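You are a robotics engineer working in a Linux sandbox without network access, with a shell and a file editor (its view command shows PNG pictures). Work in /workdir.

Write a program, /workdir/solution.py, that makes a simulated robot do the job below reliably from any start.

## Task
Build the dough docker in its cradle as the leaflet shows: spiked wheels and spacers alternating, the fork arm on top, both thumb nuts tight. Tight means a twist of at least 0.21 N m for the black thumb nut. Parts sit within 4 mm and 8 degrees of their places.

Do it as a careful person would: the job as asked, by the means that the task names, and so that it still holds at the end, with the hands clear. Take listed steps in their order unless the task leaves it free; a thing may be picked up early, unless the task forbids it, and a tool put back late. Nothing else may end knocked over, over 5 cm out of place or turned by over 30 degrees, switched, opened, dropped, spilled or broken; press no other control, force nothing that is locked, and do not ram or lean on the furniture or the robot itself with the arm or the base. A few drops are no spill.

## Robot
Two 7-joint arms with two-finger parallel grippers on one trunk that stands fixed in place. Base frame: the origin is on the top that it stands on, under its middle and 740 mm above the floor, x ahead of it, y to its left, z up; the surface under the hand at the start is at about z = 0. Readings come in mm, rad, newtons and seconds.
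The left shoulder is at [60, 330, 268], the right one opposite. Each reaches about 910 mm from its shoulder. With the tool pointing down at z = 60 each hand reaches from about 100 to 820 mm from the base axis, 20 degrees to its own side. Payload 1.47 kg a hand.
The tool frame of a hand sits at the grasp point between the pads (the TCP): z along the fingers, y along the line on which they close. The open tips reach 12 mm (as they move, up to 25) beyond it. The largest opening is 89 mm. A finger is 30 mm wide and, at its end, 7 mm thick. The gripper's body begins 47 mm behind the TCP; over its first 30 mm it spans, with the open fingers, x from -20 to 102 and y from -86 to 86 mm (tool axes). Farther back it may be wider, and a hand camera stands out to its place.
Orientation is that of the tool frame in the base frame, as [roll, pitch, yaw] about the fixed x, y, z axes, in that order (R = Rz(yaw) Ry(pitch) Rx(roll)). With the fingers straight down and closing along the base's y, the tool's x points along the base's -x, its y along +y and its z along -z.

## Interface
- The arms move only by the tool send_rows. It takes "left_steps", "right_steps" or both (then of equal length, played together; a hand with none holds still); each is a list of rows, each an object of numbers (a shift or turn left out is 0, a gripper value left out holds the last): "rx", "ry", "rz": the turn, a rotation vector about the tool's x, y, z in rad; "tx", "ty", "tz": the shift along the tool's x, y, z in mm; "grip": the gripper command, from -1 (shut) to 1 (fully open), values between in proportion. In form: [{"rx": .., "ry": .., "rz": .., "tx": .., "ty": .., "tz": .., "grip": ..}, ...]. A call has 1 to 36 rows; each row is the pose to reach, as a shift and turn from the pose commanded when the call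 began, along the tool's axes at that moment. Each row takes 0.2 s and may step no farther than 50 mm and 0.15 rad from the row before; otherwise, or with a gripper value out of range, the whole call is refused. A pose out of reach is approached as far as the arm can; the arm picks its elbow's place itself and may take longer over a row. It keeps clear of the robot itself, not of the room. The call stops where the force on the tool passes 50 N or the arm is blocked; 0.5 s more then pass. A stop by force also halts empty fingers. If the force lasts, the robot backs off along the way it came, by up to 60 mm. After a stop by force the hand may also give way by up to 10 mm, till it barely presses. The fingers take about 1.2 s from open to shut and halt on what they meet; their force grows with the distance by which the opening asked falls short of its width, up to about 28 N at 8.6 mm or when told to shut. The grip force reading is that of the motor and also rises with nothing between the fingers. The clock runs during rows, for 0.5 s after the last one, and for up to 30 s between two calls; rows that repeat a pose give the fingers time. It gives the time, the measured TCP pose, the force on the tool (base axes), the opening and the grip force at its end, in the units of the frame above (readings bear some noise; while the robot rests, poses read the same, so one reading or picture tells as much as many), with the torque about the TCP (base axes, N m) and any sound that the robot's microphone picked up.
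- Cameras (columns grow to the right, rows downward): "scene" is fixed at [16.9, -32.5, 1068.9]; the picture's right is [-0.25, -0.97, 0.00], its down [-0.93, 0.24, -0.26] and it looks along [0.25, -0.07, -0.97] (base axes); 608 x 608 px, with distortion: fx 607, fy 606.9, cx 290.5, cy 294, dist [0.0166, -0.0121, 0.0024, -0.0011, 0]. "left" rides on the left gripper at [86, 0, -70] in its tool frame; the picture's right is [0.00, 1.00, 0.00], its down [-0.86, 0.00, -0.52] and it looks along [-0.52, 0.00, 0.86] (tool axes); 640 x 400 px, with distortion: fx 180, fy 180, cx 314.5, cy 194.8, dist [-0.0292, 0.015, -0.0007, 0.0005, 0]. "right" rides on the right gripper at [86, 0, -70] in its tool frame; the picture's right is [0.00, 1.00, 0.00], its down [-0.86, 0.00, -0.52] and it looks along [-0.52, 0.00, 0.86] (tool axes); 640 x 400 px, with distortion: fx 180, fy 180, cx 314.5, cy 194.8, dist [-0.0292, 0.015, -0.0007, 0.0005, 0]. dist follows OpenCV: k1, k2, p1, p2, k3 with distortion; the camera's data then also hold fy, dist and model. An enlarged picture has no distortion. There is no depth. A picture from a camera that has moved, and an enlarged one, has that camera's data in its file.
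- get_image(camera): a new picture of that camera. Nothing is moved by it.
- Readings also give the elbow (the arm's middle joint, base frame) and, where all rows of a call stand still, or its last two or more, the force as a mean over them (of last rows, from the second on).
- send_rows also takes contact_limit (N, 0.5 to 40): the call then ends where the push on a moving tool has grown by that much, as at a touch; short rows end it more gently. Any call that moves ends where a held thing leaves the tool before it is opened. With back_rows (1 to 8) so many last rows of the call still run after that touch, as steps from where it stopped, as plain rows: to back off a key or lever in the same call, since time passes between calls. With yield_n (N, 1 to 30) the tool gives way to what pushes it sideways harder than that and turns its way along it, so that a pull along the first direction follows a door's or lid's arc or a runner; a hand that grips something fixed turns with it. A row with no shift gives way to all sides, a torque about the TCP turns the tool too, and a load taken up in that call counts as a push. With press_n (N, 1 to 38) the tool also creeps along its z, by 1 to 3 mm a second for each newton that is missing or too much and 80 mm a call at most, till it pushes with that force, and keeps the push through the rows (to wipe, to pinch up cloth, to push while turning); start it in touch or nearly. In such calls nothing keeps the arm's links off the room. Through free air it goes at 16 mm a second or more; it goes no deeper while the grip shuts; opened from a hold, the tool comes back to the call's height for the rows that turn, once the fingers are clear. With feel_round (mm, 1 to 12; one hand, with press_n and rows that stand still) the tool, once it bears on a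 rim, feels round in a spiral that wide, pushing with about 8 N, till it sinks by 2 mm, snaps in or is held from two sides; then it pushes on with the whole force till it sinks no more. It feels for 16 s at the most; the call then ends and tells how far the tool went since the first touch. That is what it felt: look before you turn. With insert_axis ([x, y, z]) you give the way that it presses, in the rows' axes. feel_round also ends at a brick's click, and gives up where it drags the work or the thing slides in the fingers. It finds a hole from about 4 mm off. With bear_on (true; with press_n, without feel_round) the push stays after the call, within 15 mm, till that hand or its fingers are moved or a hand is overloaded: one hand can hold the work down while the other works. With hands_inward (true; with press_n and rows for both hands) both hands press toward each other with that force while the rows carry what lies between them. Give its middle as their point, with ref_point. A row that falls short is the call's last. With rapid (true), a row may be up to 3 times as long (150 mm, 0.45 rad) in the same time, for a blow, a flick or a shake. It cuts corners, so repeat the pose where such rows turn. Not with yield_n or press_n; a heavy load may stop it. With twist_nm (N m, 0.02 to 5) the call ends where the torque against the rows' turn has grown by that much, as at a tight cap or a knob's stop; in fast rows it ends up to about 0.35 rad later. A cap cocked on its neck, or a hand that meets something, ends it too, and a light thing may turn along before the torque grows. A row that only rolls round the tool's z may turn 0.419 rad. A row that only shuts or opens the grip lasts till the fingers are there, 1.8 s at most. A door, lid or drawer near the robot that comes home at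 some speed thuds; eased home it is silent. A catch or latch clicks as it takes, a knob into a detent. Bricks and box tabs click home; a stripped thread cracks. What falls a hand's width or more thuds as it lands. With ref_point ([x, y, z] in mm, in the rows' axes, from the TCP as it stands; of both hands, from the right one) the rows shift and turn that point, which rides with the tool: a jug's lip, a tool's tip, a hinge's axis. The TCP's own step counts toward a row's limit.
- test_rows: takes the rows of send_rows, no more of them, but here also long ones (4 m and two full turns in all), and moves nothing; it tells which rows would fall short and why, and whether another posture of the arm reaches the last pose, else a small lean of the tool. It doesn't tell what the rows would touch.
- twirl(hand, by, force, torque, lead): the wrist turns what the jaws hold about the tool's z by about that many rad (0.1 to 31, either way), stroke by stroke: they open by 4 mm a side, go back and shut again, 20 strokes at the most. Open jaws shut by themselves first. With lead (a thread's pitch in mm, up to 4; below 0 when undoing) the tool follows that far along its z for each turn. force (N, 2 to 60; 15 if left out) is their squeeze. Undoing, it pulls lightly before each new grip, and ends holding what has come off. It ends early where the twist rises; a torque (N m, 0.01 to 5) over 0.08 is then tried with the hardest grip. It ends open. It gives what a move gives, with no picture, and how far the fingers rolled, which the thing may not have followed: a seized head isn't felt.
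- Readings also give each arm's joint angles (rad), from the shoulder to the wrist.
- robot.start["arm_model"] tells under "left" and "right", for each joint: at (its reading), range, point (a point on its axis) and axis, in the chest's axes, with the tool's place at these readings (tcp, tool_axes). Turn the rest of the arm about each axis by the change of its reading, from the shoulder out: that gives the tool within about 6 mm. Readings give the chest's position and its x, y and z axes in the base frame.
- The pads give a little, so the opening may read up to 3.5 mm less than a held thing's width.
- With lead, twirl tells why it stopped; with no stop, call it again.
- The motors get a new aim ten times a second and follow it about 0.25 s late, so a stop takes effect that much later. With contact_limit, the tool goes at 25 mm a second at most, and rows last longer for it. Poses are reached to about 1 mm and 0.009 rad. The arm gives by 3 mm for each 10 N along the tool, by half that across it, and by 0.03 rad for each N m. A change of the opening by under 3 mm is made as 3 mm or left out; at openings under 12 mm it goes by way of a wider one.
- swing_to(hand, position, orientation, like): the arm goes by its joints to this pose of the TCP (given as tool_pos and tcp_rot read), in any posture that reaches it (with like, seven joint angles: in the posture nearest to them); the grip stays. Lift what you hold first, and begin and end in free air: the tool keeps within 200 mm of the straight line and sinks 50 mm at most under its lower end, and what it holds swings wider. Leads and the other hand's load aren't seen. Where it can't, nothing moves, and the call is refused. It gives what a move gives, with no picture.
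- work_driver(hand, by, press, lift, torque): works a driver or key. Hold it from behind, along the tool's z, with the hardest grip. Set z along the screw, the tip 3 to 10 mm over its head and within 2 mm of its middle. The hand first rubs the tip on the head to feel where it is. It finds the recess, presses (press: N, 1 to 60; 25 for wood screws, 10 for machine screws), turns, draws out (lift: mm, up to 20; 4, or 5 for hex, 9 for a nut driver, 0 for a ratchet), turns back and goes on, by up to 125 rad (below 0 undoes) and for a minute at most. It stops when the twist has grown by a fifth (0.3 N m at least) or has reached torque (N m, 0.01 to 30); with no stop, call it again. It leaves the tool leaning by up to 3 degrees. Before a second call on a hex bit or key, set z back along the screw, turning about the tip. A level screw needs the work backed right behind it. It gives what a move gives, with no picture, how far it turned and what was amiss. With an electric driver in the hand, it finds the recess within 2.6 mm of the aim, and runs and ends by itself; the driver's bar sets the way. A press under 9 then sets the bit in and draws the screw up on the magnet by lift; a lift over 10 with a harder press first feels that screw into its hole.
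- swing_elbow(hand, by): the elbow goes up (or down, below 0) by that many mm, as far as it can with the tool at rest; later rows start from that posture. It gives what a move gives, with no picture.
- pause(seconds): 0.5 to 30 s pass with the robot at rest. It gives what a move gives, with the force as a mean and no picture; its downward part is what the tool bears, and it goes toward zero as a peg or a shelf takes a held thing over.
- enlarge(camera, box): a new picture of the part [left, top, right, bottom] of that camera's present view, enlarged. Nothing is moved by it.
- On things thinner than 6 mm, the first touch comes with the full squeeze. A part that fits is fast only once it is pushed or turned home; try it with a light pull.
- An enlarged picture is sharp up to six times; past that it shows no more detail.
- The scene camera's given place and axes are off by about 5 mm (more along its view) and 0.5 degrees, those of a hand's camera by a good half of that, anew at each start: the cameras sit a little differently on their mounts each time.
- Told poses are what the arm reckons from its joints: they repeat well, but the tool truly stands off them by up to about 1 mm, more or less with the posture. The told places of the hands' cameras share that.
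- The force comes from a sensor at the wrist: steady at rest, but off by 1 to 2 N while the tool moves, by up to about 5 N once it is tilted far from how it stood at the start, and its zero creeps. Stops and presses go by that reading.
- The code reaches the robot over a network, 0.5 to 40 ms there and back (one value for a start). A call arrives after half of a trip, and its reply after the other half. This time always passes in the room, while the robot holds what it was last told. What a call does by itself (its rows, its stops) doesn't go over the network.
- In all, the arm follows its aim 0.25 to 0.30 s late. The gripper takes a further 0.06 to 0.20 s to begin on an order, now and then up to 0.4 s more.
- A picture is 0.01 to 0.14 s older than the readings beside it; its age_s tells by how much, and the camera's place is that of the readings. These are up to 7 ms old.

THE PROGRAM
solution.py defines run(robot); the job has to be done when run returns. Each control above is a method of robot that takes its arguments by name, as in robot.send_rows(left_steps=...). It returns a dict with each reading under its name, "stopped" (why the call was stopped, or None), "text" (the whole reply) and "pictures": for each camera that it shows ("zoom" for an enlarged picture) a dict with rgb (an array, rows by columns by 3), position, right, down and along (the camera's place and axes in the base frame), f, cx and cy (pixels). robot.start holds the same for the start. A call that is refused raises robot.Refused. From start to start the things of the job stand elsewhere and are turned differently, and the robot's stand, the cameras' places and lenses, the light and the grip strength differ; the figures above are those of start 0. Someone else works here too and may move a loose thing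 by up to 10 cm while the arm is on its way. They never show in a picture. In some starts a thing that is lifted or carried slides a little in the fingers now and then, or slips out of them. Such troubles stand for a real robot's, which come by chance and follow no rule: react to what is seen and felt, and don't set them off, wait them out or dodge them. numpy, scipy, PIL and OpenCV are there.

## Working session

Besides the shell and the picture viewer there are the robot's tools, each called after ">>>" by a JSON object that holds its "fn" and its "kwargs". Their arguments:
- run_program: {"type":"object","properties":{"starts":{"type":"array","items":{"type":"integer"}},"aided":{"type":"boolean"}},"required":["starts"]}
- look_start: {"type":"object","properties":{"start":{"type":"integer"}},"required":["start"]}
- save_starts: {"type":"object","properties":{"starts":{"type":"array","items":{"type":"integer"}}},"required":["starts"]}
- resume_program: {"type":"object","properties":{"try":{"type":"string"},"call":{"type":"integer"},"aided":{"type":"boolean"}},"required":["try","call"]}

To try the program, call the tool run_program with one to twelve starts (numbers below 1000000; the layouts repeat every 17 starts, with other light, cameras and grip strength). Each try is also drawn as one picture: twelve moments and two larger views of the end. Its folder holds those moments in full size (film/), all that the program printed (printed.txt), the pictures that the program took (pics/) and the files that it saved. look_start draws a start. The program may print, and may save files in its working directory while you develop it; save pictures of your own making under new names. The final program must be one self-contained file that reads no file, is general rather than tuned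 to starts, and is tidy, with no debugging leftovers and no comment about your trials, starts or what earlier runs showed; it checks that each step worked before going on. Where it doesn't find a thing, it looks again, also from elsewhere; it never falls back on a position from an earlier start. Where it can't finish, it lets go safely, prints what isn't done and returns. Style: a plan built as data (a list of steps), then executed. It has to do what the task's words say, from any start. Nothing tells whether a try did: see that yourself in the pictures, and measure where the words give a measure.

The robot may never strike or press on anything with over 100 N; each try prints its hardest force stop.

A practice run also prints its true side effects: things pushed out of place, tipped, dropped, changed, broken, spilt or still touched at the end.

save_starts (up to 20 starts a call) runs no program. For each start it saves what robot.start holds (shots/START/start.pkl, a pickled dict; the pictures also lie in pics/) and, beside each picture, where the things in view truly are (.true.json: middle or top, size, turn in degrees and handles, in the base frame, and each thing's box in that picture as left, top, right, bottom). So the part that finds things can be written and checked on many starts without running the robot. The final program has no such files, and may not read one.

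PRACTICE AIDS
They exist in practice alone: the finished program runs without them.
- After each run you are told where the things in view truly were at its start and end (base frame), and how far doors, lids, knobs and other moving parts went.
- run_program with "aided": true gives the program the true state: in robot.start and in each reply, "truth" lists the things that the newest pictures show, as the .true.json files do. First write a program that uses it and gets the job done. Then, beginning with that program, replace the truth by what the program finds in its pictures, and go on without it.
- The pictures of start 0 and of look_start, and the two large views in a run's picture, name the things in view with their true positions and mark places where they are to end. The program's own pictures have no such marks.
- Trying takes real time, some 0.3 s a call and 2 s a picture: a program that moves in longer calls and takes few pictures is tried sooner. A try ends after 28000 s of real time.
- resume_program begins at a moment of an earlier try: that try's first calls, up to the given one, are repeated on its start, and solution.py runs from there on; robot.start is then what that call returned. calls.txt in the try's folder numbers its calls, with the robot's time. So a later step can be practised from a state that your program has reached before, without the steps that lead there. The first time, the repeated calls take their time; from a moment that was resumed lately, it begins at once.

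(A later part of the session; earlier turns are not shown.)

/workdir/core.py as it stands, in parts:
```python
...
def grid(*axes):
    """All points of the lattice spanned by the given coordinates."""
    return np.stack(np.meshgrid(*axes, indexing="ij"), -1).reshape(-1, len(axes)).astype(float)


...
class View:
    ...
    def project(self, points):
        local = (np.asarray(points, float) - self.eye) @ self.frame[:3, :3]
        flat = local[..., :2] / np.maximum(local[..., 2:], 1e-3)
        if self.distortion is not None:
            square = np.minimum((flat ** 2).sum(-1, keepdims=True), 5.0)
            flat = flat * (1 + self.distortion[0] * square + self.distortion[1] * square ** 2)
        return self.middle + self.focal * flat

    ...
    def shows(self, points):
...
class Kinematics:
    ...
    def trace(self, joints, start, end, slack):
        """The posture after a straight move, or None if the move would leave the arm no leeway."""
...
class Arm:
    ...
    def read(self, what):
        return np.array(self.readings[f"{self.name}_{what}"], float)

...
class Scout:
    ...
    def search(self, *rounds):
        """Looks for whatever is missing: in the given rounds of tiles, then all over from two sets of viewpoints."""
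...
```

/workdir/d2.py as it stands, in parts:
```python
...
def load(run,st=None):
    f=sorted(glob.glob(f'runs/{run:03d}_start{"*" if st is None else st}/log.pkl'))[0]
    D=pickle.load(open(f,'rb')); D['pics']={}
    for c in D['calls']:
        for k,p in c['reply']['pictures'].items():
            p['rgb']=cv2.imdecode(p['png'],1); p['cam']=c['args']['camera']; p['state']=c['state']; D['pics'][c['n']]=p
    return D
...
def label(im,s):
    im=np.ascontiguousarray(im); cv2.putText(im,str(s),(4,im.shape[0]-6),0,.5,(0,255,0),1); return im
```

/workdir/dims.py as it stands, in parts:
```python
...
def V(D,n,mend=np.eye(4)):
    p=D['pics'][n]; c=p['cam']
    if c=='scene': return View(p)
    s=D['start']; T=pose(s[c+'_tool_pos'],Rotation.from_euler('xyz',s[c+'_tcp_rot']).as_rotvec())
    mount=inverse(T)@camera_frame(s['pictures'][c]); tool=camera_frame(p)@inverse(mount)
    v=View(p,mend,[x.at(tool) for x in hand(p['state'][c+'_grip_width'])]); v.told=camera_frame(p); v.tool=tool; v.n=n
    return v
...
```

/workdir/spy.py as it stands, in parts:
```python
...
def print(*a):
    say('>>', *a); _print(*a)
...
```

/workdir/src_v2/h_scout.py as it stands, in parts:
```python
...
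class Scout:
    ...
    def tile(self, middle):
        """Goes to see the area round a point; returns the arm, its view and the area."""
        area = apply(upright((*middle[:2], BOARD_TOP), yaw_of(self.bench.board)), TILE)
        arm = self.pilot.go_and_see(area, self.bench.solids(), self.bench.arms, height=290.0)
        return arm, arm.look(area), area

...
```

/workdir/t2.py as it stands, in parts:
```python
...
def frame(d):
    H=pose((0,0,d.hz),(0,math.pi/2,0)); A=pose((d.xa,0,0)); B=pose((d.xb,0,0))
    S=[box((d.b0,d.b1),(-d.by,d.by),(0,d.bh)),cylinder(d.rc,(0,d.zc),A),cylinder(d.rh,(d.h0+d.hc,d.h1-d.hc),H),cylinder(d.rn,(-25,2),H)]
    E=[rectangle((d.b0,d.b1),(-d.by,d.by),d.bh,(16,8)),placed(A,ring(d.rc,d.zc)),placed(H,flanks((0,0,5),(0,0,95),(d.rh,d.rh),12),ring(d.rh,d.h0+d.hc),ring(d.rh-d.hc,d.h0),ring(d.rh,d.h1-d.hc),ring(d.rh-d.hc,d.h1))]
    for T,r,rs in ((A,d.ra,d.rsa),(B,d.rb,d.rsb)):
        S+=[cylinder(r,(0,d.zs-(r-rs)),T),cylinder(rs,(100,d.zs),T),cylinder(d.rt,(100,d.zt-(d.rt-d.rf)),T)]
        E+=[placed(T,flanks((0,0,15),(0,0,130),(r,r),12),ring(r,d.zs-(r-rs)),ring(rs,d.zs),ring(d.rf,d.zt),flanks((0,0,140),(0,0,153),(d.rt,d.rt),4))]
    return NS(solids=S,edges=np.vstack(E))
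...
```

View /workdir/runs/041_start148/film.png

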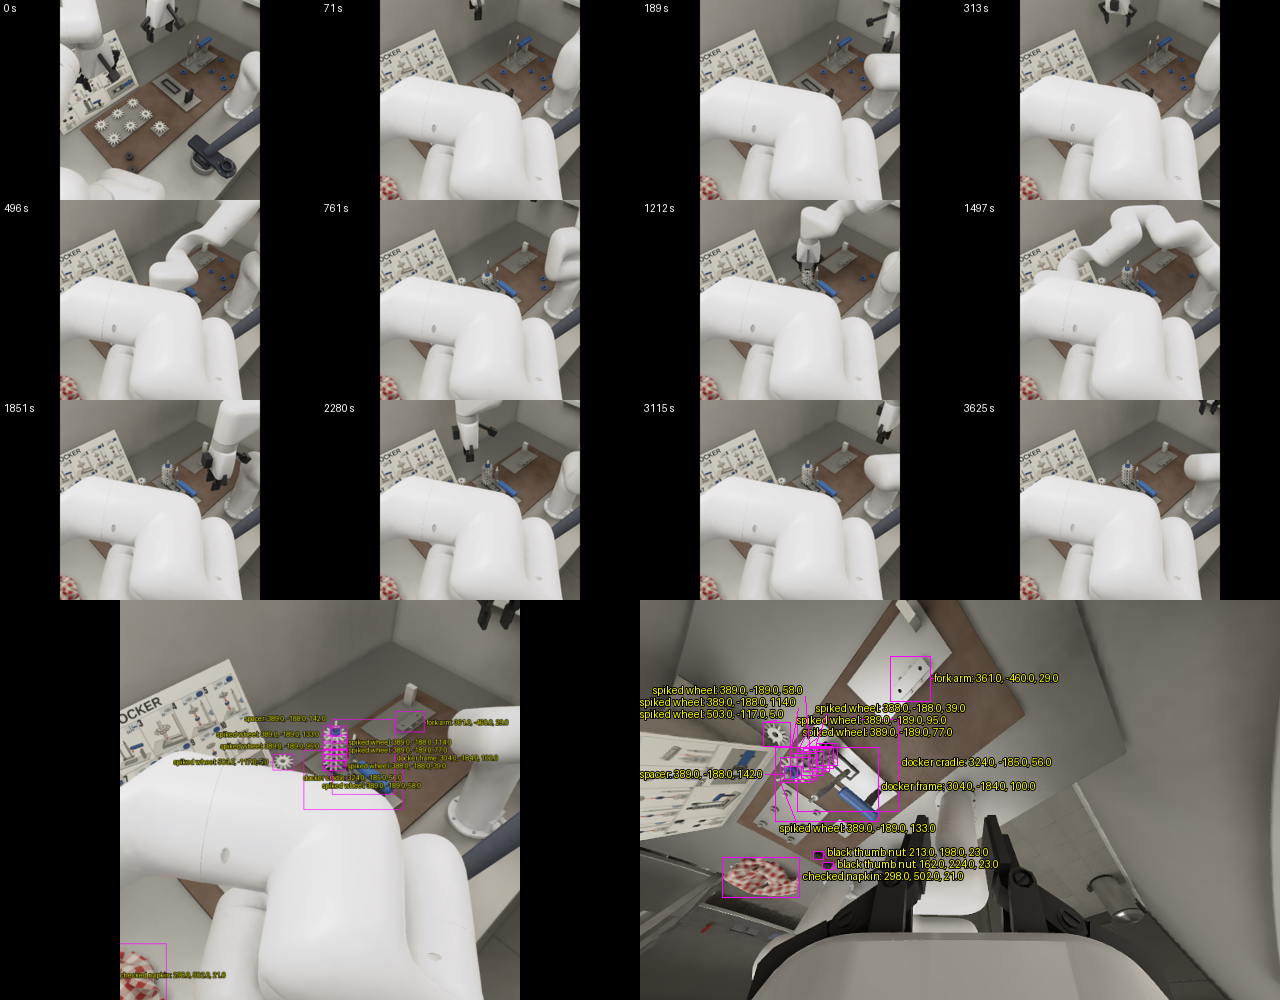

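```bash
cd /workdir && grep -nE "hints spiked|EXAMINE spiked" runs/041_start148/trace.txt | sed -n '9,60p' | sed 's/np.float64//g' | cut -c1-200; cat src/e_fit.py
```

```text
172:hints spiked wheel True [((0.32), [319.0, 203.0, 22.0]), ((0.3), [316.0, 190.0, 22.0])]
177:EXAMINE spiked wheel 0.71 [315.5  195.9   31.93] yaw -0.1 tilt 0.6
426:hints spiked wheel True []
427:hints spiked wheel False []
444:hints spiked wheel True []
445:hints spiked wheel False [((0.1), [493.0, -118.0, 27.0])]
450:EXAMINE spiked wheel 0.36 [ 499.2  -127.9    50.19] yaw 4.3 tilt 50.6
482:hints spiked wheel True []
483:hints spiked wheel False []
501:hints spiked wheel True []
502:hints spiked wheel False [((0.09), [493.0, -118.0, 27.0])]
507:EXAMINE spiked wheel 0.35 [ 499.23 -127.52   48.44] yaw 4.6 tilt 50.8
569:hints spiked wheel True []
570:hints spiked wheel False []
587:hints spiked wheel True []
588:hints spiked wheel False [((0.09), [493.0, -118.0, 27.0])]
593:EXAMINE spiked wheel 0.34 [ 499.55 -127.7    48.81] yaw 4.0 tilt 50.7
625:hints spiked wheel True []
626:hints spiked wheel False []
644:hints spiked wheel True [((0.05), [494.0, -118.0, 26.0])]
649:EXAMINE spiked wheel 0.18 [ 500.63 -116.98   21.9 ] yaw 5.4 tilt 7.0
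650:hints spiked wheel False [((0.1), [492.0, -118.0, 28.0])]
741:hints spiked wheel True []
742:hints spiked wheel False []
759:hints spiked wheel True [((0.05), [494.0, -118.0, 25.0])]
764:EXAMINE spiked wheel 0.16 [ 500.74 -116.31   23.2 ] yaw 6.3 tilt 0.5
765:hints spiked wheel False [((0.1), [493.0, -118.0, 27.0])]
797:hints spiked wheel True []
798:hints spiked wheel False []
816:hints spiked wheel True []
817:hints spiked wheel False [((0.09), [492.0, -118.0, 29.0])]
822:EXAMINE spiked wheel 0.2 [ 499.94 -117.46   37.58] yaw 5.9 tilt 30.7
917:hints spiked wheel True []
918:hints spiked wheel False []
935:hints spiked wheel True []
936:hints spiked wheel False [((0.09), [493.0, -118.0, 28.0])]
941:EXAMINE spiked wheel 0.27 [ 499.9  -119.34   43.84] yaw 7.2 tilt 32.9
974:hints spiked wheel True []
975:hints spiked wheel False []
993:hints spiked wheel True []
994:hints spiked wheel False [((0.09), [493.0, -118.0, 28.0])]
999:EXAMINE spiked wheel 0.17 [ 500.15 -117.98   33.51] yaw 5.4 tilt 30.4
1032:hints spiked wheel True []
1033:hints spiked wheel False []
1051:hints spiked wheel True []
1052:hints spiked wheel False []
1086:hints spiked wheel True []
1087:hints spiked wheel False []
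1105:hints spiked wheel True []
1106:hints spiked wheel False [((0.09), [492.0, -118.0, 27.0])]
1111:EXAMINE spiked wheel 0.34 [ 499.6  -127.64   48.5 ] yaw 4.1 tilt 50.8
1115:hints spiked wheel True []
# ---------------------------------------------------------------- fitting shapes to pictures

# How far a pose may be off: along and about the thing's own x, y and z.
LYING = np.array([8, 8, 1.5, 0.01, 0.01, 0.2])
ANYHOW = np.array([8, 8, 8, 0.3, 0.3, 0.2])
SETTLED = np.array([3, 3, 0.4, 0.01, 0.01, 0.1])
SEATED = np.array([1.5, 1.5, 0.4, 0.01, 0.01, 0.1])
HELD = np.array([3, 3, 3, 0.08, 0.08, 0.08])
BOARD_PLAY = np.array([15, 15, 0, 0, 0, 0.03])
CAMERA_PLAY = np.array([3, 3, 5, 0.006, 0.006, 0.006])

# The support that earns a closer look, that confirms a known thing, that counts as seen, as clearly seen,
# and that leaves no doubt.
HINT, FAIR, SURE, CLEAR, PLAIN = 0.4, 0.5, 0.58, 0.72, 0.8
FLAT = (0,)


def fit(shape, frame, views, spread, reach=3.0, camera_spread=np.zeros(6)):
    """Draws a shape onto the edges within reach in the views. With a camera spread it also moves
    their cameras, all by the same step. Returns the shape's pose and that step."""
    scale = np.r_[spread, camera_spread]
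    moved, mend = np.zeros(12), np.eye(4)
    for reach in np.r_[np.geomspace(reach, 0.6, 2 + round(2 * math.log2(reach / 0.6))), 0.6]:
        slopes, offsets, weights, tolerances = [], [], [], []
        for view in views:
            points, across, seen = view.outline(shape, frame)
            if seen.sum() < 8:
                continue
            points, across = points[seen], across[seen]
            offset, clear = view.edges_near(points, across, reach)
            twists = []
            for origin in (frame, view.frame):
                normal = across @ origin[:3, :3]
                twists.append(np.hstack([normal, np.cross(apply(inverse(origin), points), normal)]))
            slopes.append(np.hstack([twists[0], -twists[1]]) * scale)
            offsets.append(offset)
            noise = 0.05 + 0.1 * reach + 0.5 * view.grain(frame[:3, 3])
            weights.append(clear / noise ** 2 * min(1, 25 / len(points)))
            tolerances.append(np.full(len(points), 1.5 * noise + 0.1 * reach))
        if not slopes:
            break
        slopes, offsets, weights, tolerances = map(np.concatenate, (slopes, offsets, weights, tolerances))
        step = np.zeros(12)
        for leniency in (3, 2, 1, 1):
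            weighed = slopes.T * weights / (1 + ((offsets - slopes @ step) / (leniency * tolerances)) ** 2) ** 2
            step = np.linalg.solve(weighed @ slopes + np.eye(12), weighed @ offsets - moved)
        moved += step
        own, camera = (pose(*twist) for twist in (step * scale).reshape(2, 2, 3))
        frame, mend = frame @ own, mend @ camera
        for view in views:
            view.frame = view.frame @ camera
    return frame, mend


def blueness(rgb):
    return (rgb[..., 2] - rgb[..., 0]) / (rgb[..., 2] + rgb[..., 0] + 20)


def belies_nut(frame, view):
    """Whether the colours speak against a nut in that pose: its knob is grey, and only its hub is bright."""
    facing = unit(apply(inverse(frame), view.eye))[2]
    circles = [apply(frame, ring(*circle)[:, :3]) for circle in ((5.3, math.copysign(8.4, facing)), (11.5, 2))]
    circles = [points[view.shows(points)] for points in circles]
    if min(map(len, circles)) < 6:
        return False
    inner, outer = (np.median(lookup(view.blur(0)[0], view.project(points)[None])[0], axis=0) for points in circles)
    return abs(blueness(outer)) > 0.13 or abs(facing) > 0.75 and (inner.sum() > 1.5 * outer.sum()) == (facing > 0)


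def support(shape, frame, views):
    """The share of a shape's outline that lies on clear edges which run its way, from 0 to 1."""
    shares = []
    for view in views:
        points, across, seen = view.outline(shape, frame)
        if seen.sum() >= 8:
            offset, clear = view.edges_near(points[seen], across[seen], 0.6)
            grain = view.grain(frame[:3, 3])
            close = np.mean(clear * np.exp(-(offset / (0.35 + grain)) ** 2))
            along = view.agreement(shape, frame, np.zeros((1, 3)), 0.3)[0]
            shares.append(math.sqrt(max(close * along, 0)) * (0.6 if shape is NUT and belies_nut(frame, view) else 1))
    return float(np.mean(shares)) if shares else 0.0


def likeliest(shape, guesses, shifts, views, count):
    """Tries each guessed pose at each shift, and returns the poses that agree best with the views."""
    ranked = []
    for guess in guesses:
        scores = sum(view.agreement(shape, guess, shifts, 1.0) for view in views)
        ranked.append((scores.max(), shifted(guess, shifts[scores.argmax()])))
    return [guess for _, guess in sorted(ranked, key=lambda entry: -entry[0])[:count]]


def best_fit(shape, guesses, views, spread, reach=3.0):
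    """Fits a shape from each of the guessed poses; returns the best support with its pose."""
    fitted = [fit(shape, guess, views, spread, reach)[0] for guess in guesses]
    return max(((support(shape, frame, views), frame) for frame in fitted), key=lambda entry: entry[0])


def best_match(shape, guesses, shifts, views, spread, tries=4):
    return best_fit(shape, likeliest(shape, guesses, shifts, views, tries), views, spread)


def find_in_fingers(load, tool, pads, view):
    """The support and the pose of a held part, which may have slid, swung or rolled between the pads."""
    shape = load.shape
    best = best_fit(shape, [tool @ load.frame], [view], HELD, 2.0)
    if best[0] > CLEAR:
        return best
    swings, rolls, pivot = math.ceil(shape.size / 8), int(shape.size // 35), apply(inverse(load.frame), pads)
    guesses = [tool @ turned_about(pads, (0, swing, 0)) @ load.frame @ turned_about(pivot, (roll, 0, 0))
               for swing in np.linspace(-0.3, 0.3, 2 * swings + 1) for roll in np.arange(-rolls, rolls + 1) * 0.04]
    slides = grid(np.arange(-12, 12.1, 1.5), [0], np.arange(-9, 9.1, 1.5)) @ tool[:3, :3].T
    rough = [fit(shape, guess, [view], HELD)[0] for guess in likeliest(shape, guesses, slides, [view], 8 + 4 * rolls)]
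    slid = best_fit(shape, rough, [view], HELD, 2.0)
    return slid if slid[0] > best[0] + 0.04 else best


def level_shifts(radius):
    steps = np.arange(-radius, radius + 0.1, 1.5)
    return grid(steps, steps, [0])


def stances(shape, spot, view, tilts, floors):
    """Poses in which a shape may rest on the view's line of sight through a spot, turned about like it."""
    yaws = (-0.09, 0, 0.09) if shape.period and tilts == FLAT else (0,)
    for tilt, yaw, floor in itertools.product(np.radians(tilts), yaws, floors):
        for bearing in np.arange(12 if 0 < tilt < 3 else 1) * math.pi / 6:
            frame = pose(turn=tilt * compass(bearing)) @ upright(0, yaw_of(spot) + yaw)
            yield shifted(frame, view.onto(spot[:3, 3], floor - shape.foot(frame)))


def fallen_frame(spot, views):
    """The support and the pose of a frame that may lie in any way. Its handle is looked for along the first
    view's line of sight through the spot's, and the rest all round that handle."""
    seen = spot @ HANDLE_MIDDLE
    sight = unit(seen[:3, 3] - views[0].eye)
    normal = unit(np.cross(sight, seen[:3, 2]))
    guesses = [shifted(turned_about(seen[:3, 3], normal * pitch) @ seen, depth * sight)
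               for depth in np.arange(-36, 110, 18) for pitch in (0, -0.3, 0.3, -0.6, 0.6)]
    handle = best_fit(HANDLE, guesses, views, ANYHOW, 10.0)[1]
    rolled = [handle @ pose(turn=(flip, 0, 0)) @ upright(0, roll) @ inverse(HANDLE_MIDDLE)
              for flip in (0, math.pi) for roll in np.arange(0, 2 * math.pi, 0.04)]
    rough = [fit(FRAME, guess, views, ANYHOW, 8.0)[0] for guess in likeliest(FRAME, rolled, level_shifts(3), views, 12)]
    return best_fit(FRAME, rough, views, ANYHOW)


def recognise(shape, spot, views, radius=7.5, flat_only=False):
    """The support and the pose of a shape near a spot, lying flat on one of its floors or else in any way."""
    def match(tilts, floors, spread, tries):
        guesses = [guess for guess in stances(shape, spot, views[0], tilts, floors)
                   if shape.has_room(guess, views[0].screens)]
        return best_match(shape, guesses or [spot], level_shifts(radius), views, spread, tries)

    flat = match(FLAT, shape.floors, LYING * (1, 1, 3, 2, 2, 1), 4)
    if flat[0] > PLAIN or flat_only or shape is CRADLE:
        return flat
    others = ([fallen_frame(spot, views)] if shape is FRAME
              else [match(shape.tilts, shape.floors, ANYHOW, 6), match(FLAT, PERCHES, ANYHOW, 3)])
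    other = max(others, key=lambda entry: entry[0])
    return other if other[0] > flat[0] + 0.03 else flat


def outline_spots(shape, view, xs, ys):
    """Poses where the picture, seen from above, has edges like those of the shape's face."""
    height = shape.floors[0] - shape.foot(np.eye(4))
    image, valid = view.from_above(xs, ys, height + shape.face)
    field = (slant_field(cv2.GaussianBlur(image, (0, 0), 0.8), 1.2) * valid[..., None]).astype(np.float32)
    edges = shape.edges[np.abs(shape.edges[:, 2] - shape.face) < 0.5]
    edges[:, :3] += np.cross(edges[:, 3:6], UP) * edges[:, 6:]
    pitch = xs[1] - xs[0]
    half = math.ceil(np.linalg.norm(edges[:, :2], axis=1).max() / pitch) + 1
    field = np.pad(field, ((half, half), (half, half), (0, 0)))
    span = min(shape.period, math.pi)
    yaws = np.linspace(0, span, max(math.ceil(span * half / 3), 1), endpoint=False)
    best, best_yaw = np.zeros(valid.shape), np.zeros(valid.shape)
    for yaw in yaws:
        turned = placed(upright(0, yaw), edges)
        pattern = np.zeros((2 * half + 1, 2 * half + 1, 2), np.float32)
        columns, rows = np.round(turned[:, :2] / pitch).astype(int).T + half
        np.add.at(pattern, (rows, columns), slant(turned[:, 3:5]) / len(edges))
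        score = cv2.matchTemplate(field, pattern, cv2.TM_CCORR)
        best_yaw[score > best] = yaw
        best = np.maximum(best, score)
    rows, columns = np.nonzero((best == ndimage.maximum_filter(best, 25)) & (best > 0.4))
    order = np.argsort(-best[rows, columns])[:shape.count + 4]
    return [upright((xs[column], ys[row], height), best_yaw[row, column] + turn)
            for row, column in zip(rows[order], columns[order]) for turn in (0, math.pi)[:1 + (shape.period > span)]]


def tint_spots(shape, view, xs, ys):
    """Poses where the picture has a patch of the shape's colour and of about its size."""
    height = 18 + HANDLE_HEIGHT if shape is FRAME else BOARD_TOP + 11
    image, valid = view.from_above(xs, ys, height)
    if shape.tint == "blue":
        mask = blueness(image) > 0.17
    else:
        red = image[..., 0].astype(np.uint8)
        mask = red < 0.72 * cv2.medianBlur(red, 71)
    mask = ndimage.binary_opening(ndimage.binary_fill_holes(mask & valid), iterations=2)
    labels, count = ndimage.label(mask)
    spots = []
    for index in range(1, count + 1):
        rows, columns = np.nonzero(labels == index)
        points = np.column_stack([xs[columns], ys[rows], np.full(len(rows), height)])
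        area = len(points) * (xs[1] - xs[0]) ** 2
        if shape is FRAME and area > 1500:
            long_way = np.linalg.eigh(np.cov(points[:, :2].T))[1][:, 1]
            for turn in (0, math.pi):
                yaw = math.atan2(long_way[1], long_way[0]) + turn
                spots.append(upright(points.mean(0), yaw) @ pose(-HANDLE_MIDDLE[:3, 3]))
        elif shape is not FRAME and 120 < area < 2000:
            spots.append(pose(points.mean(0)))
    return spots


def spots(shape, view, area):
    """Poses worth trying for a shape in the part of the picture that shows an area."""
    xs, ys = (np.arange(values.min(), values.max(), 1.2) for values in area.T[:2])
    return ((outline_spots(shape, view, xs, ys) if shape.face is not None else [])
            + (tint_spots(shape, view, xs, ys) if shape.tint else []))


def board_pose(views):
    """The board-sized rectangle that holds the most brown: its share of brown and its pose."""
    pitch = 5.0
    xs, ys, offsets = np.arange(0, 800, pitch), np.arange(-1000, 1000, pitch), np.arange(-550, 551, pitch)
    brown = np.zeros((len(ys), len(xs)), np.float32)
    for view in views:
        image, valid = view.from_above(xs, ys, BOARD_TOP)
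        if valid.any():
            redness = (image[..., 0] - image[..., 1]) / (image[..., 0] + image[..., 1] + 10)
            redness -= np.percentile(redness[valid], 30)
            least = np.clip(np.percentile(redness[valid], 93) / 2, 0.012, 0.03)
            brown[valid & (cv2.blur(redness, (3, 3)) > least) & (ndimage.maximum_filter(redness, 9) < 0.17)] = 1
    options = []
    for yaw in np.radians(np.arange(-30, 31, 1.5)):
        outside = BOARD.solids[0].at(upright(0, yaw)).distance(grid(offsets, offsets, [-1]))
        pattern = (2.0 * (outside < 0) - (outside < 40)).reshape(len(offsets), -1).T
        share = cv2.filter2D(brown, -1, pattern / (outside < 0).sum(), borderType=cv2.BORDER_CONSTANT)
        row, column = np.unravel_index(share.argmax(), share.shape)
        options.append((share.max(), upright((xs[column], ys[row], BOARD_TOP), yaw)))
    share, frame = max(options, key=lambda option: option[0])
    return share, fit(BOARD, frame, views, BOARD_PLAY, reach=25)[0]
```

```bash
cd /workdir && cat t44.py; sed -n '446,450p' runs/041_start148/trace.txt | cut -c1-100; python3 t44.py 41:148:325,343,345,341
```

```text
from dims import *
import sys
ims=[]
for a in sys.argv[1:]:
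    run,st,ns=a.split(':'); D=load(int(run),int(st))
    for n in map(int,ns.split(',')):
        im=(255*(D['pics'][n]['rgb']/255.)**.7).astype(np.uint8); s=min(390/im.shape[1],300/im.shape[0])
        ims.append(label(cv2.resize(im,None,fx=s,fy=s,interpolation=cv2.INTER_AREA),f'{st}:{n}'))
tile(ims,'t44.png',4)
#342 749s swing r  [532.8, -94.6, 255.3] F [-0.5, 0.3, 0.3] M [-0.04, -0.08, 0.01] w 66.8 0.1
#343 enlarge right 
#344 751s swing r  [492.7, -262.3, 254.7] F [-0.4, 0.7, -0.1] M [-0.09, -0.07, 0.02] w 66.8 0.1
#345 enlarge right 
EXAMINE spiked wheel 0.36 [ 499.2  -127.9    50.19] yaw 4.3 tilt 50.6
```

View /workdir/t44.png

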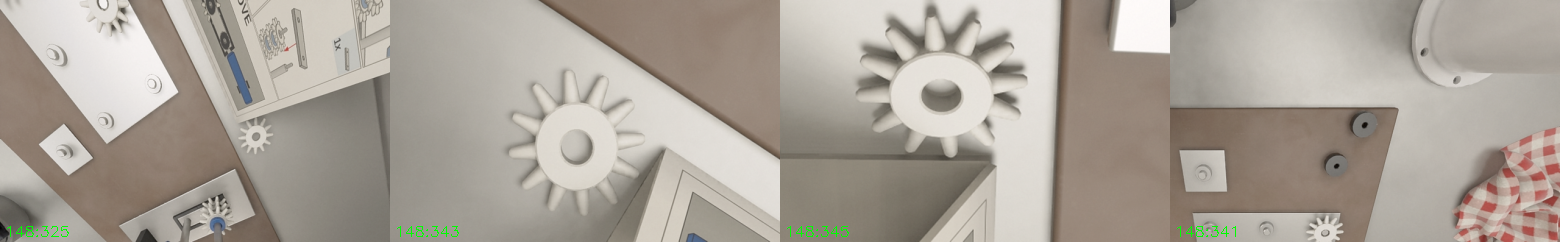

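```bash
cd /workdir && cat d2.py dims.py; cat src/d_view.py | head -90; grep -h "^BOARD" runs/041_start*/trace.txt
```

```text
import pickle,glob,json,re,math,numpy as np,cv2
from PIL import Image
from dev import tile, truth, start
import core
from core import *
np.set_printoptions(precision=2,suppress=True,linewidth=200)
def load(run,st=None):
    f=sorted(glob.glob(f'runs/{run:03d}_start{"*" if st is None else st}/log.pkl'))[0]
    D=pickle.load(open(f,'rb')); D['pics']={}
    for c in D['calls']:
        for k,p in c['reply']['pictures'].items():
            p['rgb']=cv2.imdecode(p['png'],1); p['cam']=c['args']['camera']; p['state']=c['state']; D['pics'][c['n']]=p
    return D
def view_old(D,n,mend=np.eye(4)):
    p=D['pics'][n]; c=p['cam']
    if c=='scene': return View(p)
    s=D['start']; T=pose(s[c+'_tool_pos'],Rotation.from_euler('xyz',s[c+'_tcp_rot']).as_rotvec())
    mount=inverse(T)@camera_frame(s['pictures'][c])
    return View(p,mend,camera_frame(p)@inverse(mount),p['state'][c+'_grip_width'])
def ortho(v,c,z,hx,hy,res,yaw=0,grid=None):
    xs=np.arange(-hx,hx,res); ys=np.arange(hy,-hy,-res); U,V=np.meshgrid(xs,ys)
    X=np.stack([c[0]+U*np.cos(yaw)-V*np.sin(yaw),c[1]+U*np.sin(yaw)+V*np.cos(yaw),0*U+z],-1)
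    uv=v.project(X).astype(np.float32)
    im=np.clip(cv2.remap(v.rgb,uv[...,0],uv[...,1],cv2.INTER_CUBIC),0,255).astype(np.uint8)
    if grid:
        for g in np.arange(-2000,2000,grid):
            u=int(round((g+hx)/res)); w=int(round((hy-g)/res))
            if 0<=u<im.shape[1]: im[::4,u]=(255,0,0); cv2.putText(im,'%g'%g,(u+2,12),0,.4,(255,255,0))
            if 0<=w<im.shape[0]: im[w,::4]=(255,0,0); cv2.putText(im,'%g'%g,(2,w-2),0,.4,(255,255,0))
    return im
def F(i): return np.array([t for t in truth(i%17) if t['name']=='docker frame'][0]['centre'])
def label(im,s):
    im=np.ascontiguousarray(im); cv2.putText(im,str(s),(4,im.shape[0]-6),0,.5,(0,255,0),1); return im
from d2 import *
from scipy.optimize import least_squares
from types import SimpleNamespace as NS
def hand(w):
    t=tip_reach(w); S=[box((-25,25),(-52,52),(-100,-44))]
    for s in (1,-1): S+=[box((-15,15),(s*w/2,s*(w/2+7)),(t-38,t)),box((-10,10),(s*w/2,s*(w/2+13)),(t-45,t-15)),box((-15,15),(s*w/2,s*(w/2+17)),(t-75,t-38)),box((-10,10),(s*w/2,s*(w/2+42)),(t-95,t-50))]
    return S
def V(D,n,mend=np.eye(4)):
    p=D['pics'][n]; c=p['cam']
    if c=='scene': return View(p)
    s=D['start']; T=pose(s[c+'_tool_pos'],Rotation.from_euler('xyz',s[c+'_tcp_rot']).as_rotvec())
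    mount=inverse(T)@camera_frame(s['pictures'][c]); tool=camera_frame(p)@inverse(mount)
    v=View(p,mend,[x.at(tool) for x in hand(p['state'][c+'_grip_width'])]); v.told=camera_frame(p); v.tool=tool; v.n=n
    return v
def bundle(make,dims,free,P,views,mend=np.eye(4),dof=(1,1,1,0,0,1),cal=False,reaches=(4,3,2,1.5,1,.7,.5,.5),jit=.3):
    dims=dict(dims); P=P.copy(); mend=mend.copy(); dof=np.array(dof,float); nv=len(views); J=np.zeros((nv,3))
    for reach in reaches:
        sh=make(NS(**dims)); obs=[]
        for v,j in zip(views,J):
            v.frame=shifted(v.told@mend,j); X,A,seen=v.outline(sh,P); idx=np.flatnonzero(seen)
            if len(idx)==0: obs.append(None); continue
            off,cl=v.edges_near(X[idx],A[idx],reach); Tg=X[idx]+A[idx]*off[:,None]
            obs.append((idx,apply(inverse(v.frame),Tg),A[idx]@v.frame[:3,:3],cl/(0.05+.4*v.grain(X[idx].mean(0)))))
        fr=free if reach<=2 else []
        def un(x):
            d=dict(dims); 
            for k,dx in zip(fr,x[12+3*nv:]): d[k]+=dx
            return d,P@pose(x[:3]*dof[:3],x[3:6]*dof[3:]/100),mend@pose(x[6:9]*cal,x[9:12]*cal/100),x[12:12+3*nv].reshape(-1,3)
        def res(x,split=False):
            d,Q,m,jj=un(x); E=placed(Q,make(NS(**d)).edges); out=[]
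            for v,o,j in zip(views,obs,jj):
                if o is None: continue
                idx,Tg,A,w=o; f=shifted(v.told@m,j); e=E[idx]; ac=unit(np.cross(e[:,3:6],e[:,:3]-f[:3,3])); X=apply(inverse(f),e[:,:3]+ac*e[:,6:])
                r=((X-Tg)*A).sum(1); c=max(reach/4,.15)
                out.append(r if split else np.sign(r)*np.sqrt(np.log1p((r/c)**2))*c*w/3)
            if split: return out
            return np.concatenate(out+[x[:12]*.05,x[12+3*nv:]*.05,jj.ravel()/jit])
        x=np.zeros(12+3*nv+len(fr)); x[12:12+3*nv]=J.ravel()
        x=least_squares(res,x,max_nfev=8).x; R=res(x,True); dims,P,mend,J=un(x)
    for v,j in zip(views,J): v.frame=shifted(v.told@mend,j)
    print('dims',{k:round(float(dims[k]),2) for k in free}); print('pose',P[:3,3],'yaw %.2f tilt %.2f'%(np.degrees(yaw_of(P)),np.degrees(tilt_of(P))),'mend',mend[:3,3],np.degrees(turn_of(mend)),'mad',np.array([np.median(np.abs(r)) for r in R]),'jit',np.abs(J).max(0))
    return dims,P,mend
def draw(v,sh,P,scale=1,crop=True,gamma=.7,size=None):
    X,A,seen=v.outline(sh,P); uv=v.project(X[seen]); im=(255*(v.rgb/255.)**gamma).astype(np.uint8); o=np.zeros(2)
    if crop and len(uv):
        lo=np.maximum(uv.min(0)-20,0).astype(int); hi=(uv.max(0)+20).astype(int); im=im[lo[1]:hi[1],lo[0]:hi[0]]; o=lo
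    if size: scale=min(size[0]/im.shape[1],size[1]/im.shape[0])
    im=cv2.resize(im,None,fx=scale,fy=scale,interpolation=cv2.INTER_CUBIC)
    for p in (uv-o+.5)*scale-.5: cv2.circle(im,tuple((p*16).astype(int).tolist()),18,(255,0,0),-1,cv2.LINE_AA,4)
    return label(im,getattr(v,'n',''))
# ---------------------------------------------------------------- pictures

FAINT_EDGE = 0.08


def camera_frame(picture):
    """The told pose of a picture's camera: x to the right, y down, z along its view."""
    result = np.eye(4)
    axes = np.column_stack([picture["right"], picture["down"], picture["along"]])
    result[:3, :3] = Rotation.from_matrix(axes).as_matrix()
    result[:3, 3] = picture["position"]
    return result


def lookup(image, pixels):
    """An image's values at pixels given in an array of rows by columns by 2."""
    return cv2.remap(image, pixels.astype(np.float32), None, cv2.INTER_LINEAR, borderMode=cv2.BORDER_REPLICATE)


def slant_field(image, sigma):
    """Each pixel's edge normal at twice its angle, as long as the edge is clear (0 to 1)."""
    dx, dy = (cv2.Sobel(image, -1, *order, scale=1 / 8) for order in ((1, 0), (0, 1)))
    xx, yy, xy = (dx * dx).sum(-1), (dy * dy).sum(-1), (dx * dy).sum(-1)
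    faint = (FAINT_EDGE * (image.mean(-1) + 20) / (2 * sigma + 1)) ** 2
    return np.dstack([xx - yy, 2 * xy]) / (xx + yy + faint)[..., None]


def slant(directions):
    """What slant_field holds on a clear edge that runs in the given direction."""
    x, y = unit(directions).T
    return np.column_stack([y * y - x * x, -2 * x * y])


class View:
    """A picture, its camera's pose, and the solids known to stand in front of the camera."""

    def __init__(self, picture, mend=np.eye(4), screens=()):
        self.rgb = picture["rgb"]
        self.frame = camera_frame(picture) @ mend
        self.focal = np.array([picture["f"], picture.get("fy", picture["f"])])
        self.middle = np.array([picture["cx"], picture["cy"]])
        self.distortion = picture.get("dist")
        self.size = np.array(self.rgb.shape[1::-1])
        self.screens = list(screens)
        self.blurred, self.slants = {}, {}

    @property
    def eye(self):
        return self.frame[:3, 3]

    def project(self, points):
        local = (np.asarray(points, float) - self.eye) @ self.frame[:3, :3]
        flat = local[..., :2] / np.maximum(local[..., 2:], 1e-3)
        if self.distortion is not None:
            square = np.minimum((flat ** 2).sum(-1, keepdims=True), 5.0)
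            flat = flat * (1 + self.distortion[0] * square + self.distortion[1] * square ** 2)
        return self.middle + self.focal * flat

    def grain(self, point):
        """The size of a pixel at a point."""
        return max(float((point - self.eye) @ self.frame[:3, 2]), 1.0) / self.focal[0]

    def shows(self, points):
        pixels = self.project(points)
        seen = ((pixels > 3) & (pixels < self.size - 4)).all(-1)
        rays = unit(points - self.eye)
        for screen in self.screens:
            middle = screen.frame[:3, 3] - self.eye
            tangent = middle @ middle - screen.half @ screen.half
            near = seen & (rays @ middle > (math.sqrt(tangent) if tangent > 0 else -np.inf))
            if near.any():
                seen[near] = ~screen.hides(self.eye, points[near], 0.7)
        return seen

    def behind(self, screens):
        """The same view with more solids in front of the camera."""
        view = copy.copy(self)
        view.screens = self.screens + screens
        return view

    def blur(self, pixels):
        """The picture blurred by about that many pixels, and the exact number."""
        sigma = 2 ** (round(2 * math.log2(max(pixels, 0.7))) / 2)
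        if sigma not in self.blurred:
            self.blurred[sigma] = cv2.GaussianBlur(self.rgb.astype(np.float32), (0, 0), sigma)
        return self.blurred[sigma], sigma

    def onto(self, point, height):
        """Where the line of sight through a point meets a height."""
        return self.eye + (point - self.eye) * (height - self.eye[2]) / (point[2] - self.eye[2])
BOARD [ 305.51 -170.09   14.  ] 0.056222917968438584
BOARD [ 355.39 -170.27   14.  ] -0.0647232880802349
BOARD [353.87 -70.35  14.  ] -0.014950552908108762
BOARD [ 304.42 -270.11   14.  ] 0.045160390600546184
BOARD [ 354.31 -172.05   14.  ] -0.21552786989255351
BOARD [305.08 -69.88  14.  ] -0.11670643425268207
BOARD [ 352.43 -121.38   14.  ] 0.016165274901595476
BOARD [304.24 -69.73  14.  ] -0.04260858865018031
BOARD [ 304.46 -171.26   14.  ] -0.0977127977124687
BOARD [304.07 -69.66  14.  ] -0.129417133621161
BOARD [ 353.64 -120.49   14.  ] -0.07007549244586024
BOARD [ 353.99 -270.78   14.  ] 0.023833820593601743
```

```bash
cd /workdir && cat > t60.py <<'EOF'
# overlay of a leaflet-stand model on survey tiles
from dims import *
import sys
def corners(x0,x1,y0,y1,h,xb): return np.array([(x0,y0,0),(x0,y1,0),(x1,y1,h),(x1,y0,h),(x0,y0,0),(xb,y0,0),(x1,y0,h)],float)
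ims=[]
for st in (148,138,152,145):
    D=load(41,st); b=np.array([float(x) for x in re.search(r'BOARD \[\s*(\S+)\s+(\S+)',open(f'runs/041_start{st}/trace.txt').read()).groups()]+[0])
    C=corners(*map(float,sys.argv[1:7]))+b
    for tgt in (C[0],C[2]):
        best=None
        for n in sorted(D['pics'])[:130]:
            v=V(D,n)
            if D['pics'][n]['cam']=='scene': continue
            uv=v.project(np.array([tgt]))[0]
            if (uv>25).all() and (uv<v.size-25).all() and (tgt-v.eye)@v.frame[:3,2]>50 and v.shows(np.array([tgt]))[0]:
                area=v.size.prod()/v.focal[0]**2
                if best is None or area>best[0]: best=(area,n,v)
        if best is None: continue
        v=best[2]; im=(255*(v.rgb/255.)**.7).astype(np.uint8).copy()
        for a,c in zip(C,C[1:]):
            P=np.linspace(a,c,60); P=P[(P-v.eye)@v.frame[:3,2]>30]
            for p in v.project(P): cv2.circle(im,tuple(np.clip(p,-999,9999).astype(int).tolist()),2,(255,0,0),-1)
        s=min(480/im.shape[1],330/im.shape[0]); ims.append(label(cv2.resize(im,None,fx=s,fy=s,interpolation=cv2.INTER_AREA),f'{st}:{best[1]}'))
tile(ims,'t60.png',4)
EOF
python3 t60.py 170 320 82 487 262 340
```

```text
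(no output)
```

View /workdir/t60.png

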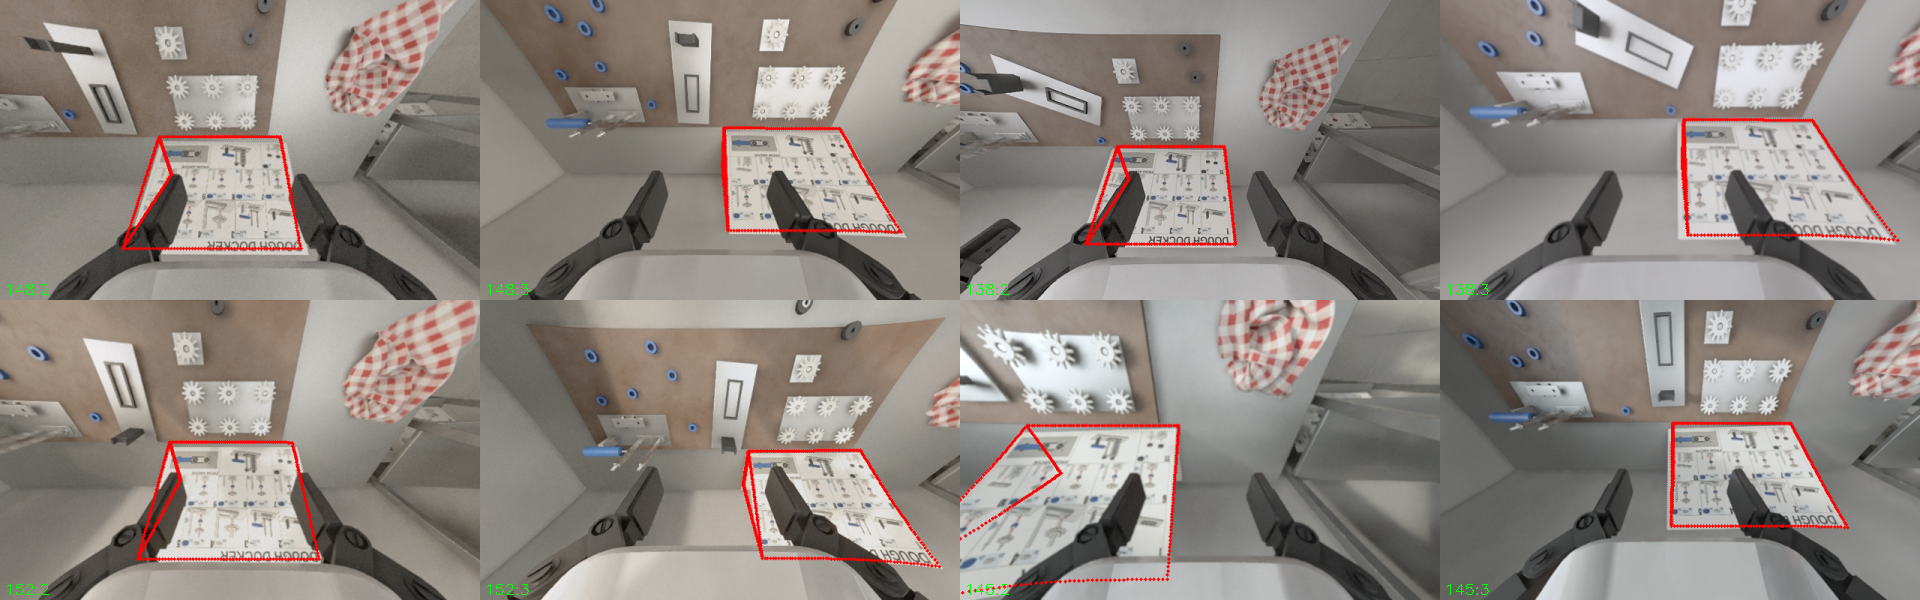

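```bash
cd /workdir && cat > t61.py <<'EOF'
from dims import *
ims=[]
def plane(v,o,ex,ey,xs,ys,res):
    U,W=np.meshgrid(np.arange(*xs,res),np.arange(ys[1],ys[0],-res)); X=o+U[...,None]*ex+W[...,None]*ey
    uv=v.project(X).astype(np.float32); im=cv2.remap(v.rgb,uv[...,0],uv[...,1],cv2.INTER_CUBIC); im=(255*(im/255.)**.7).astype(np.uint8)
    for g in range(-1000,1000,20):
        u=int((g-xs[0])/res); w=int((ys[1]-g)/res)
        if 0<=u<im.shape[1]: im[::3,u]=(255,0,0); cv2.putText(im,str(g),(u+1,10),0,.33,(0,0,255))
        if 0<=w<im.shape[0]: im[w,::3]=(255,0,0); cv2.putText(im,str(g),(1,w-1),0,.33,(0,0,255))
    return im
D=load(41,148); b=np.array([304.46,-171.26,0])
for n in (343,345,325): ims.append(label(plane(V(D,n),b,np.array([1,0,0]),np.array([0,1,0]),(140,260),(10,130),.35),n))
# tiles that see the leaflet, drawn on its plane
t=0.52; up=np.array([math.sin(t),0,math.cos(t)]); o=b+(172,0,0)
cand=[]
for n in D['pics']:
    v=V(D,n)
    if D['pics'][n]['cam']=='scene': continue
    P=o+grid([0],np.linspace(60,500,8),[0])[:,None]+np.linspace(0,320,8)[:,None]*up
    cand.append((v.shows(P.reshape(-1,3)).mean(),n))
print(sorted(cand)[::-1][:8])
for _,n in sorted(cand)[::-1][:3]: ims.append(label(plane(V(D,n),o,np.array([0,1,0]),up,(40,520),(-20,350),.8),n))
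tile(ims,'t61.png',3)
EOF
python3 t61.py
```

```text
[(np.float64(0.890625), 3), (np.float64(0.6875), 2), (np.float64(0.578125), 133), (np.float64(0.515625), 485), (np.float64(0.484375), 626), (np.float64(0.484375), 365), (np.float64(0.4375), 1617), (np.float64(0.4375), 1465)]
```

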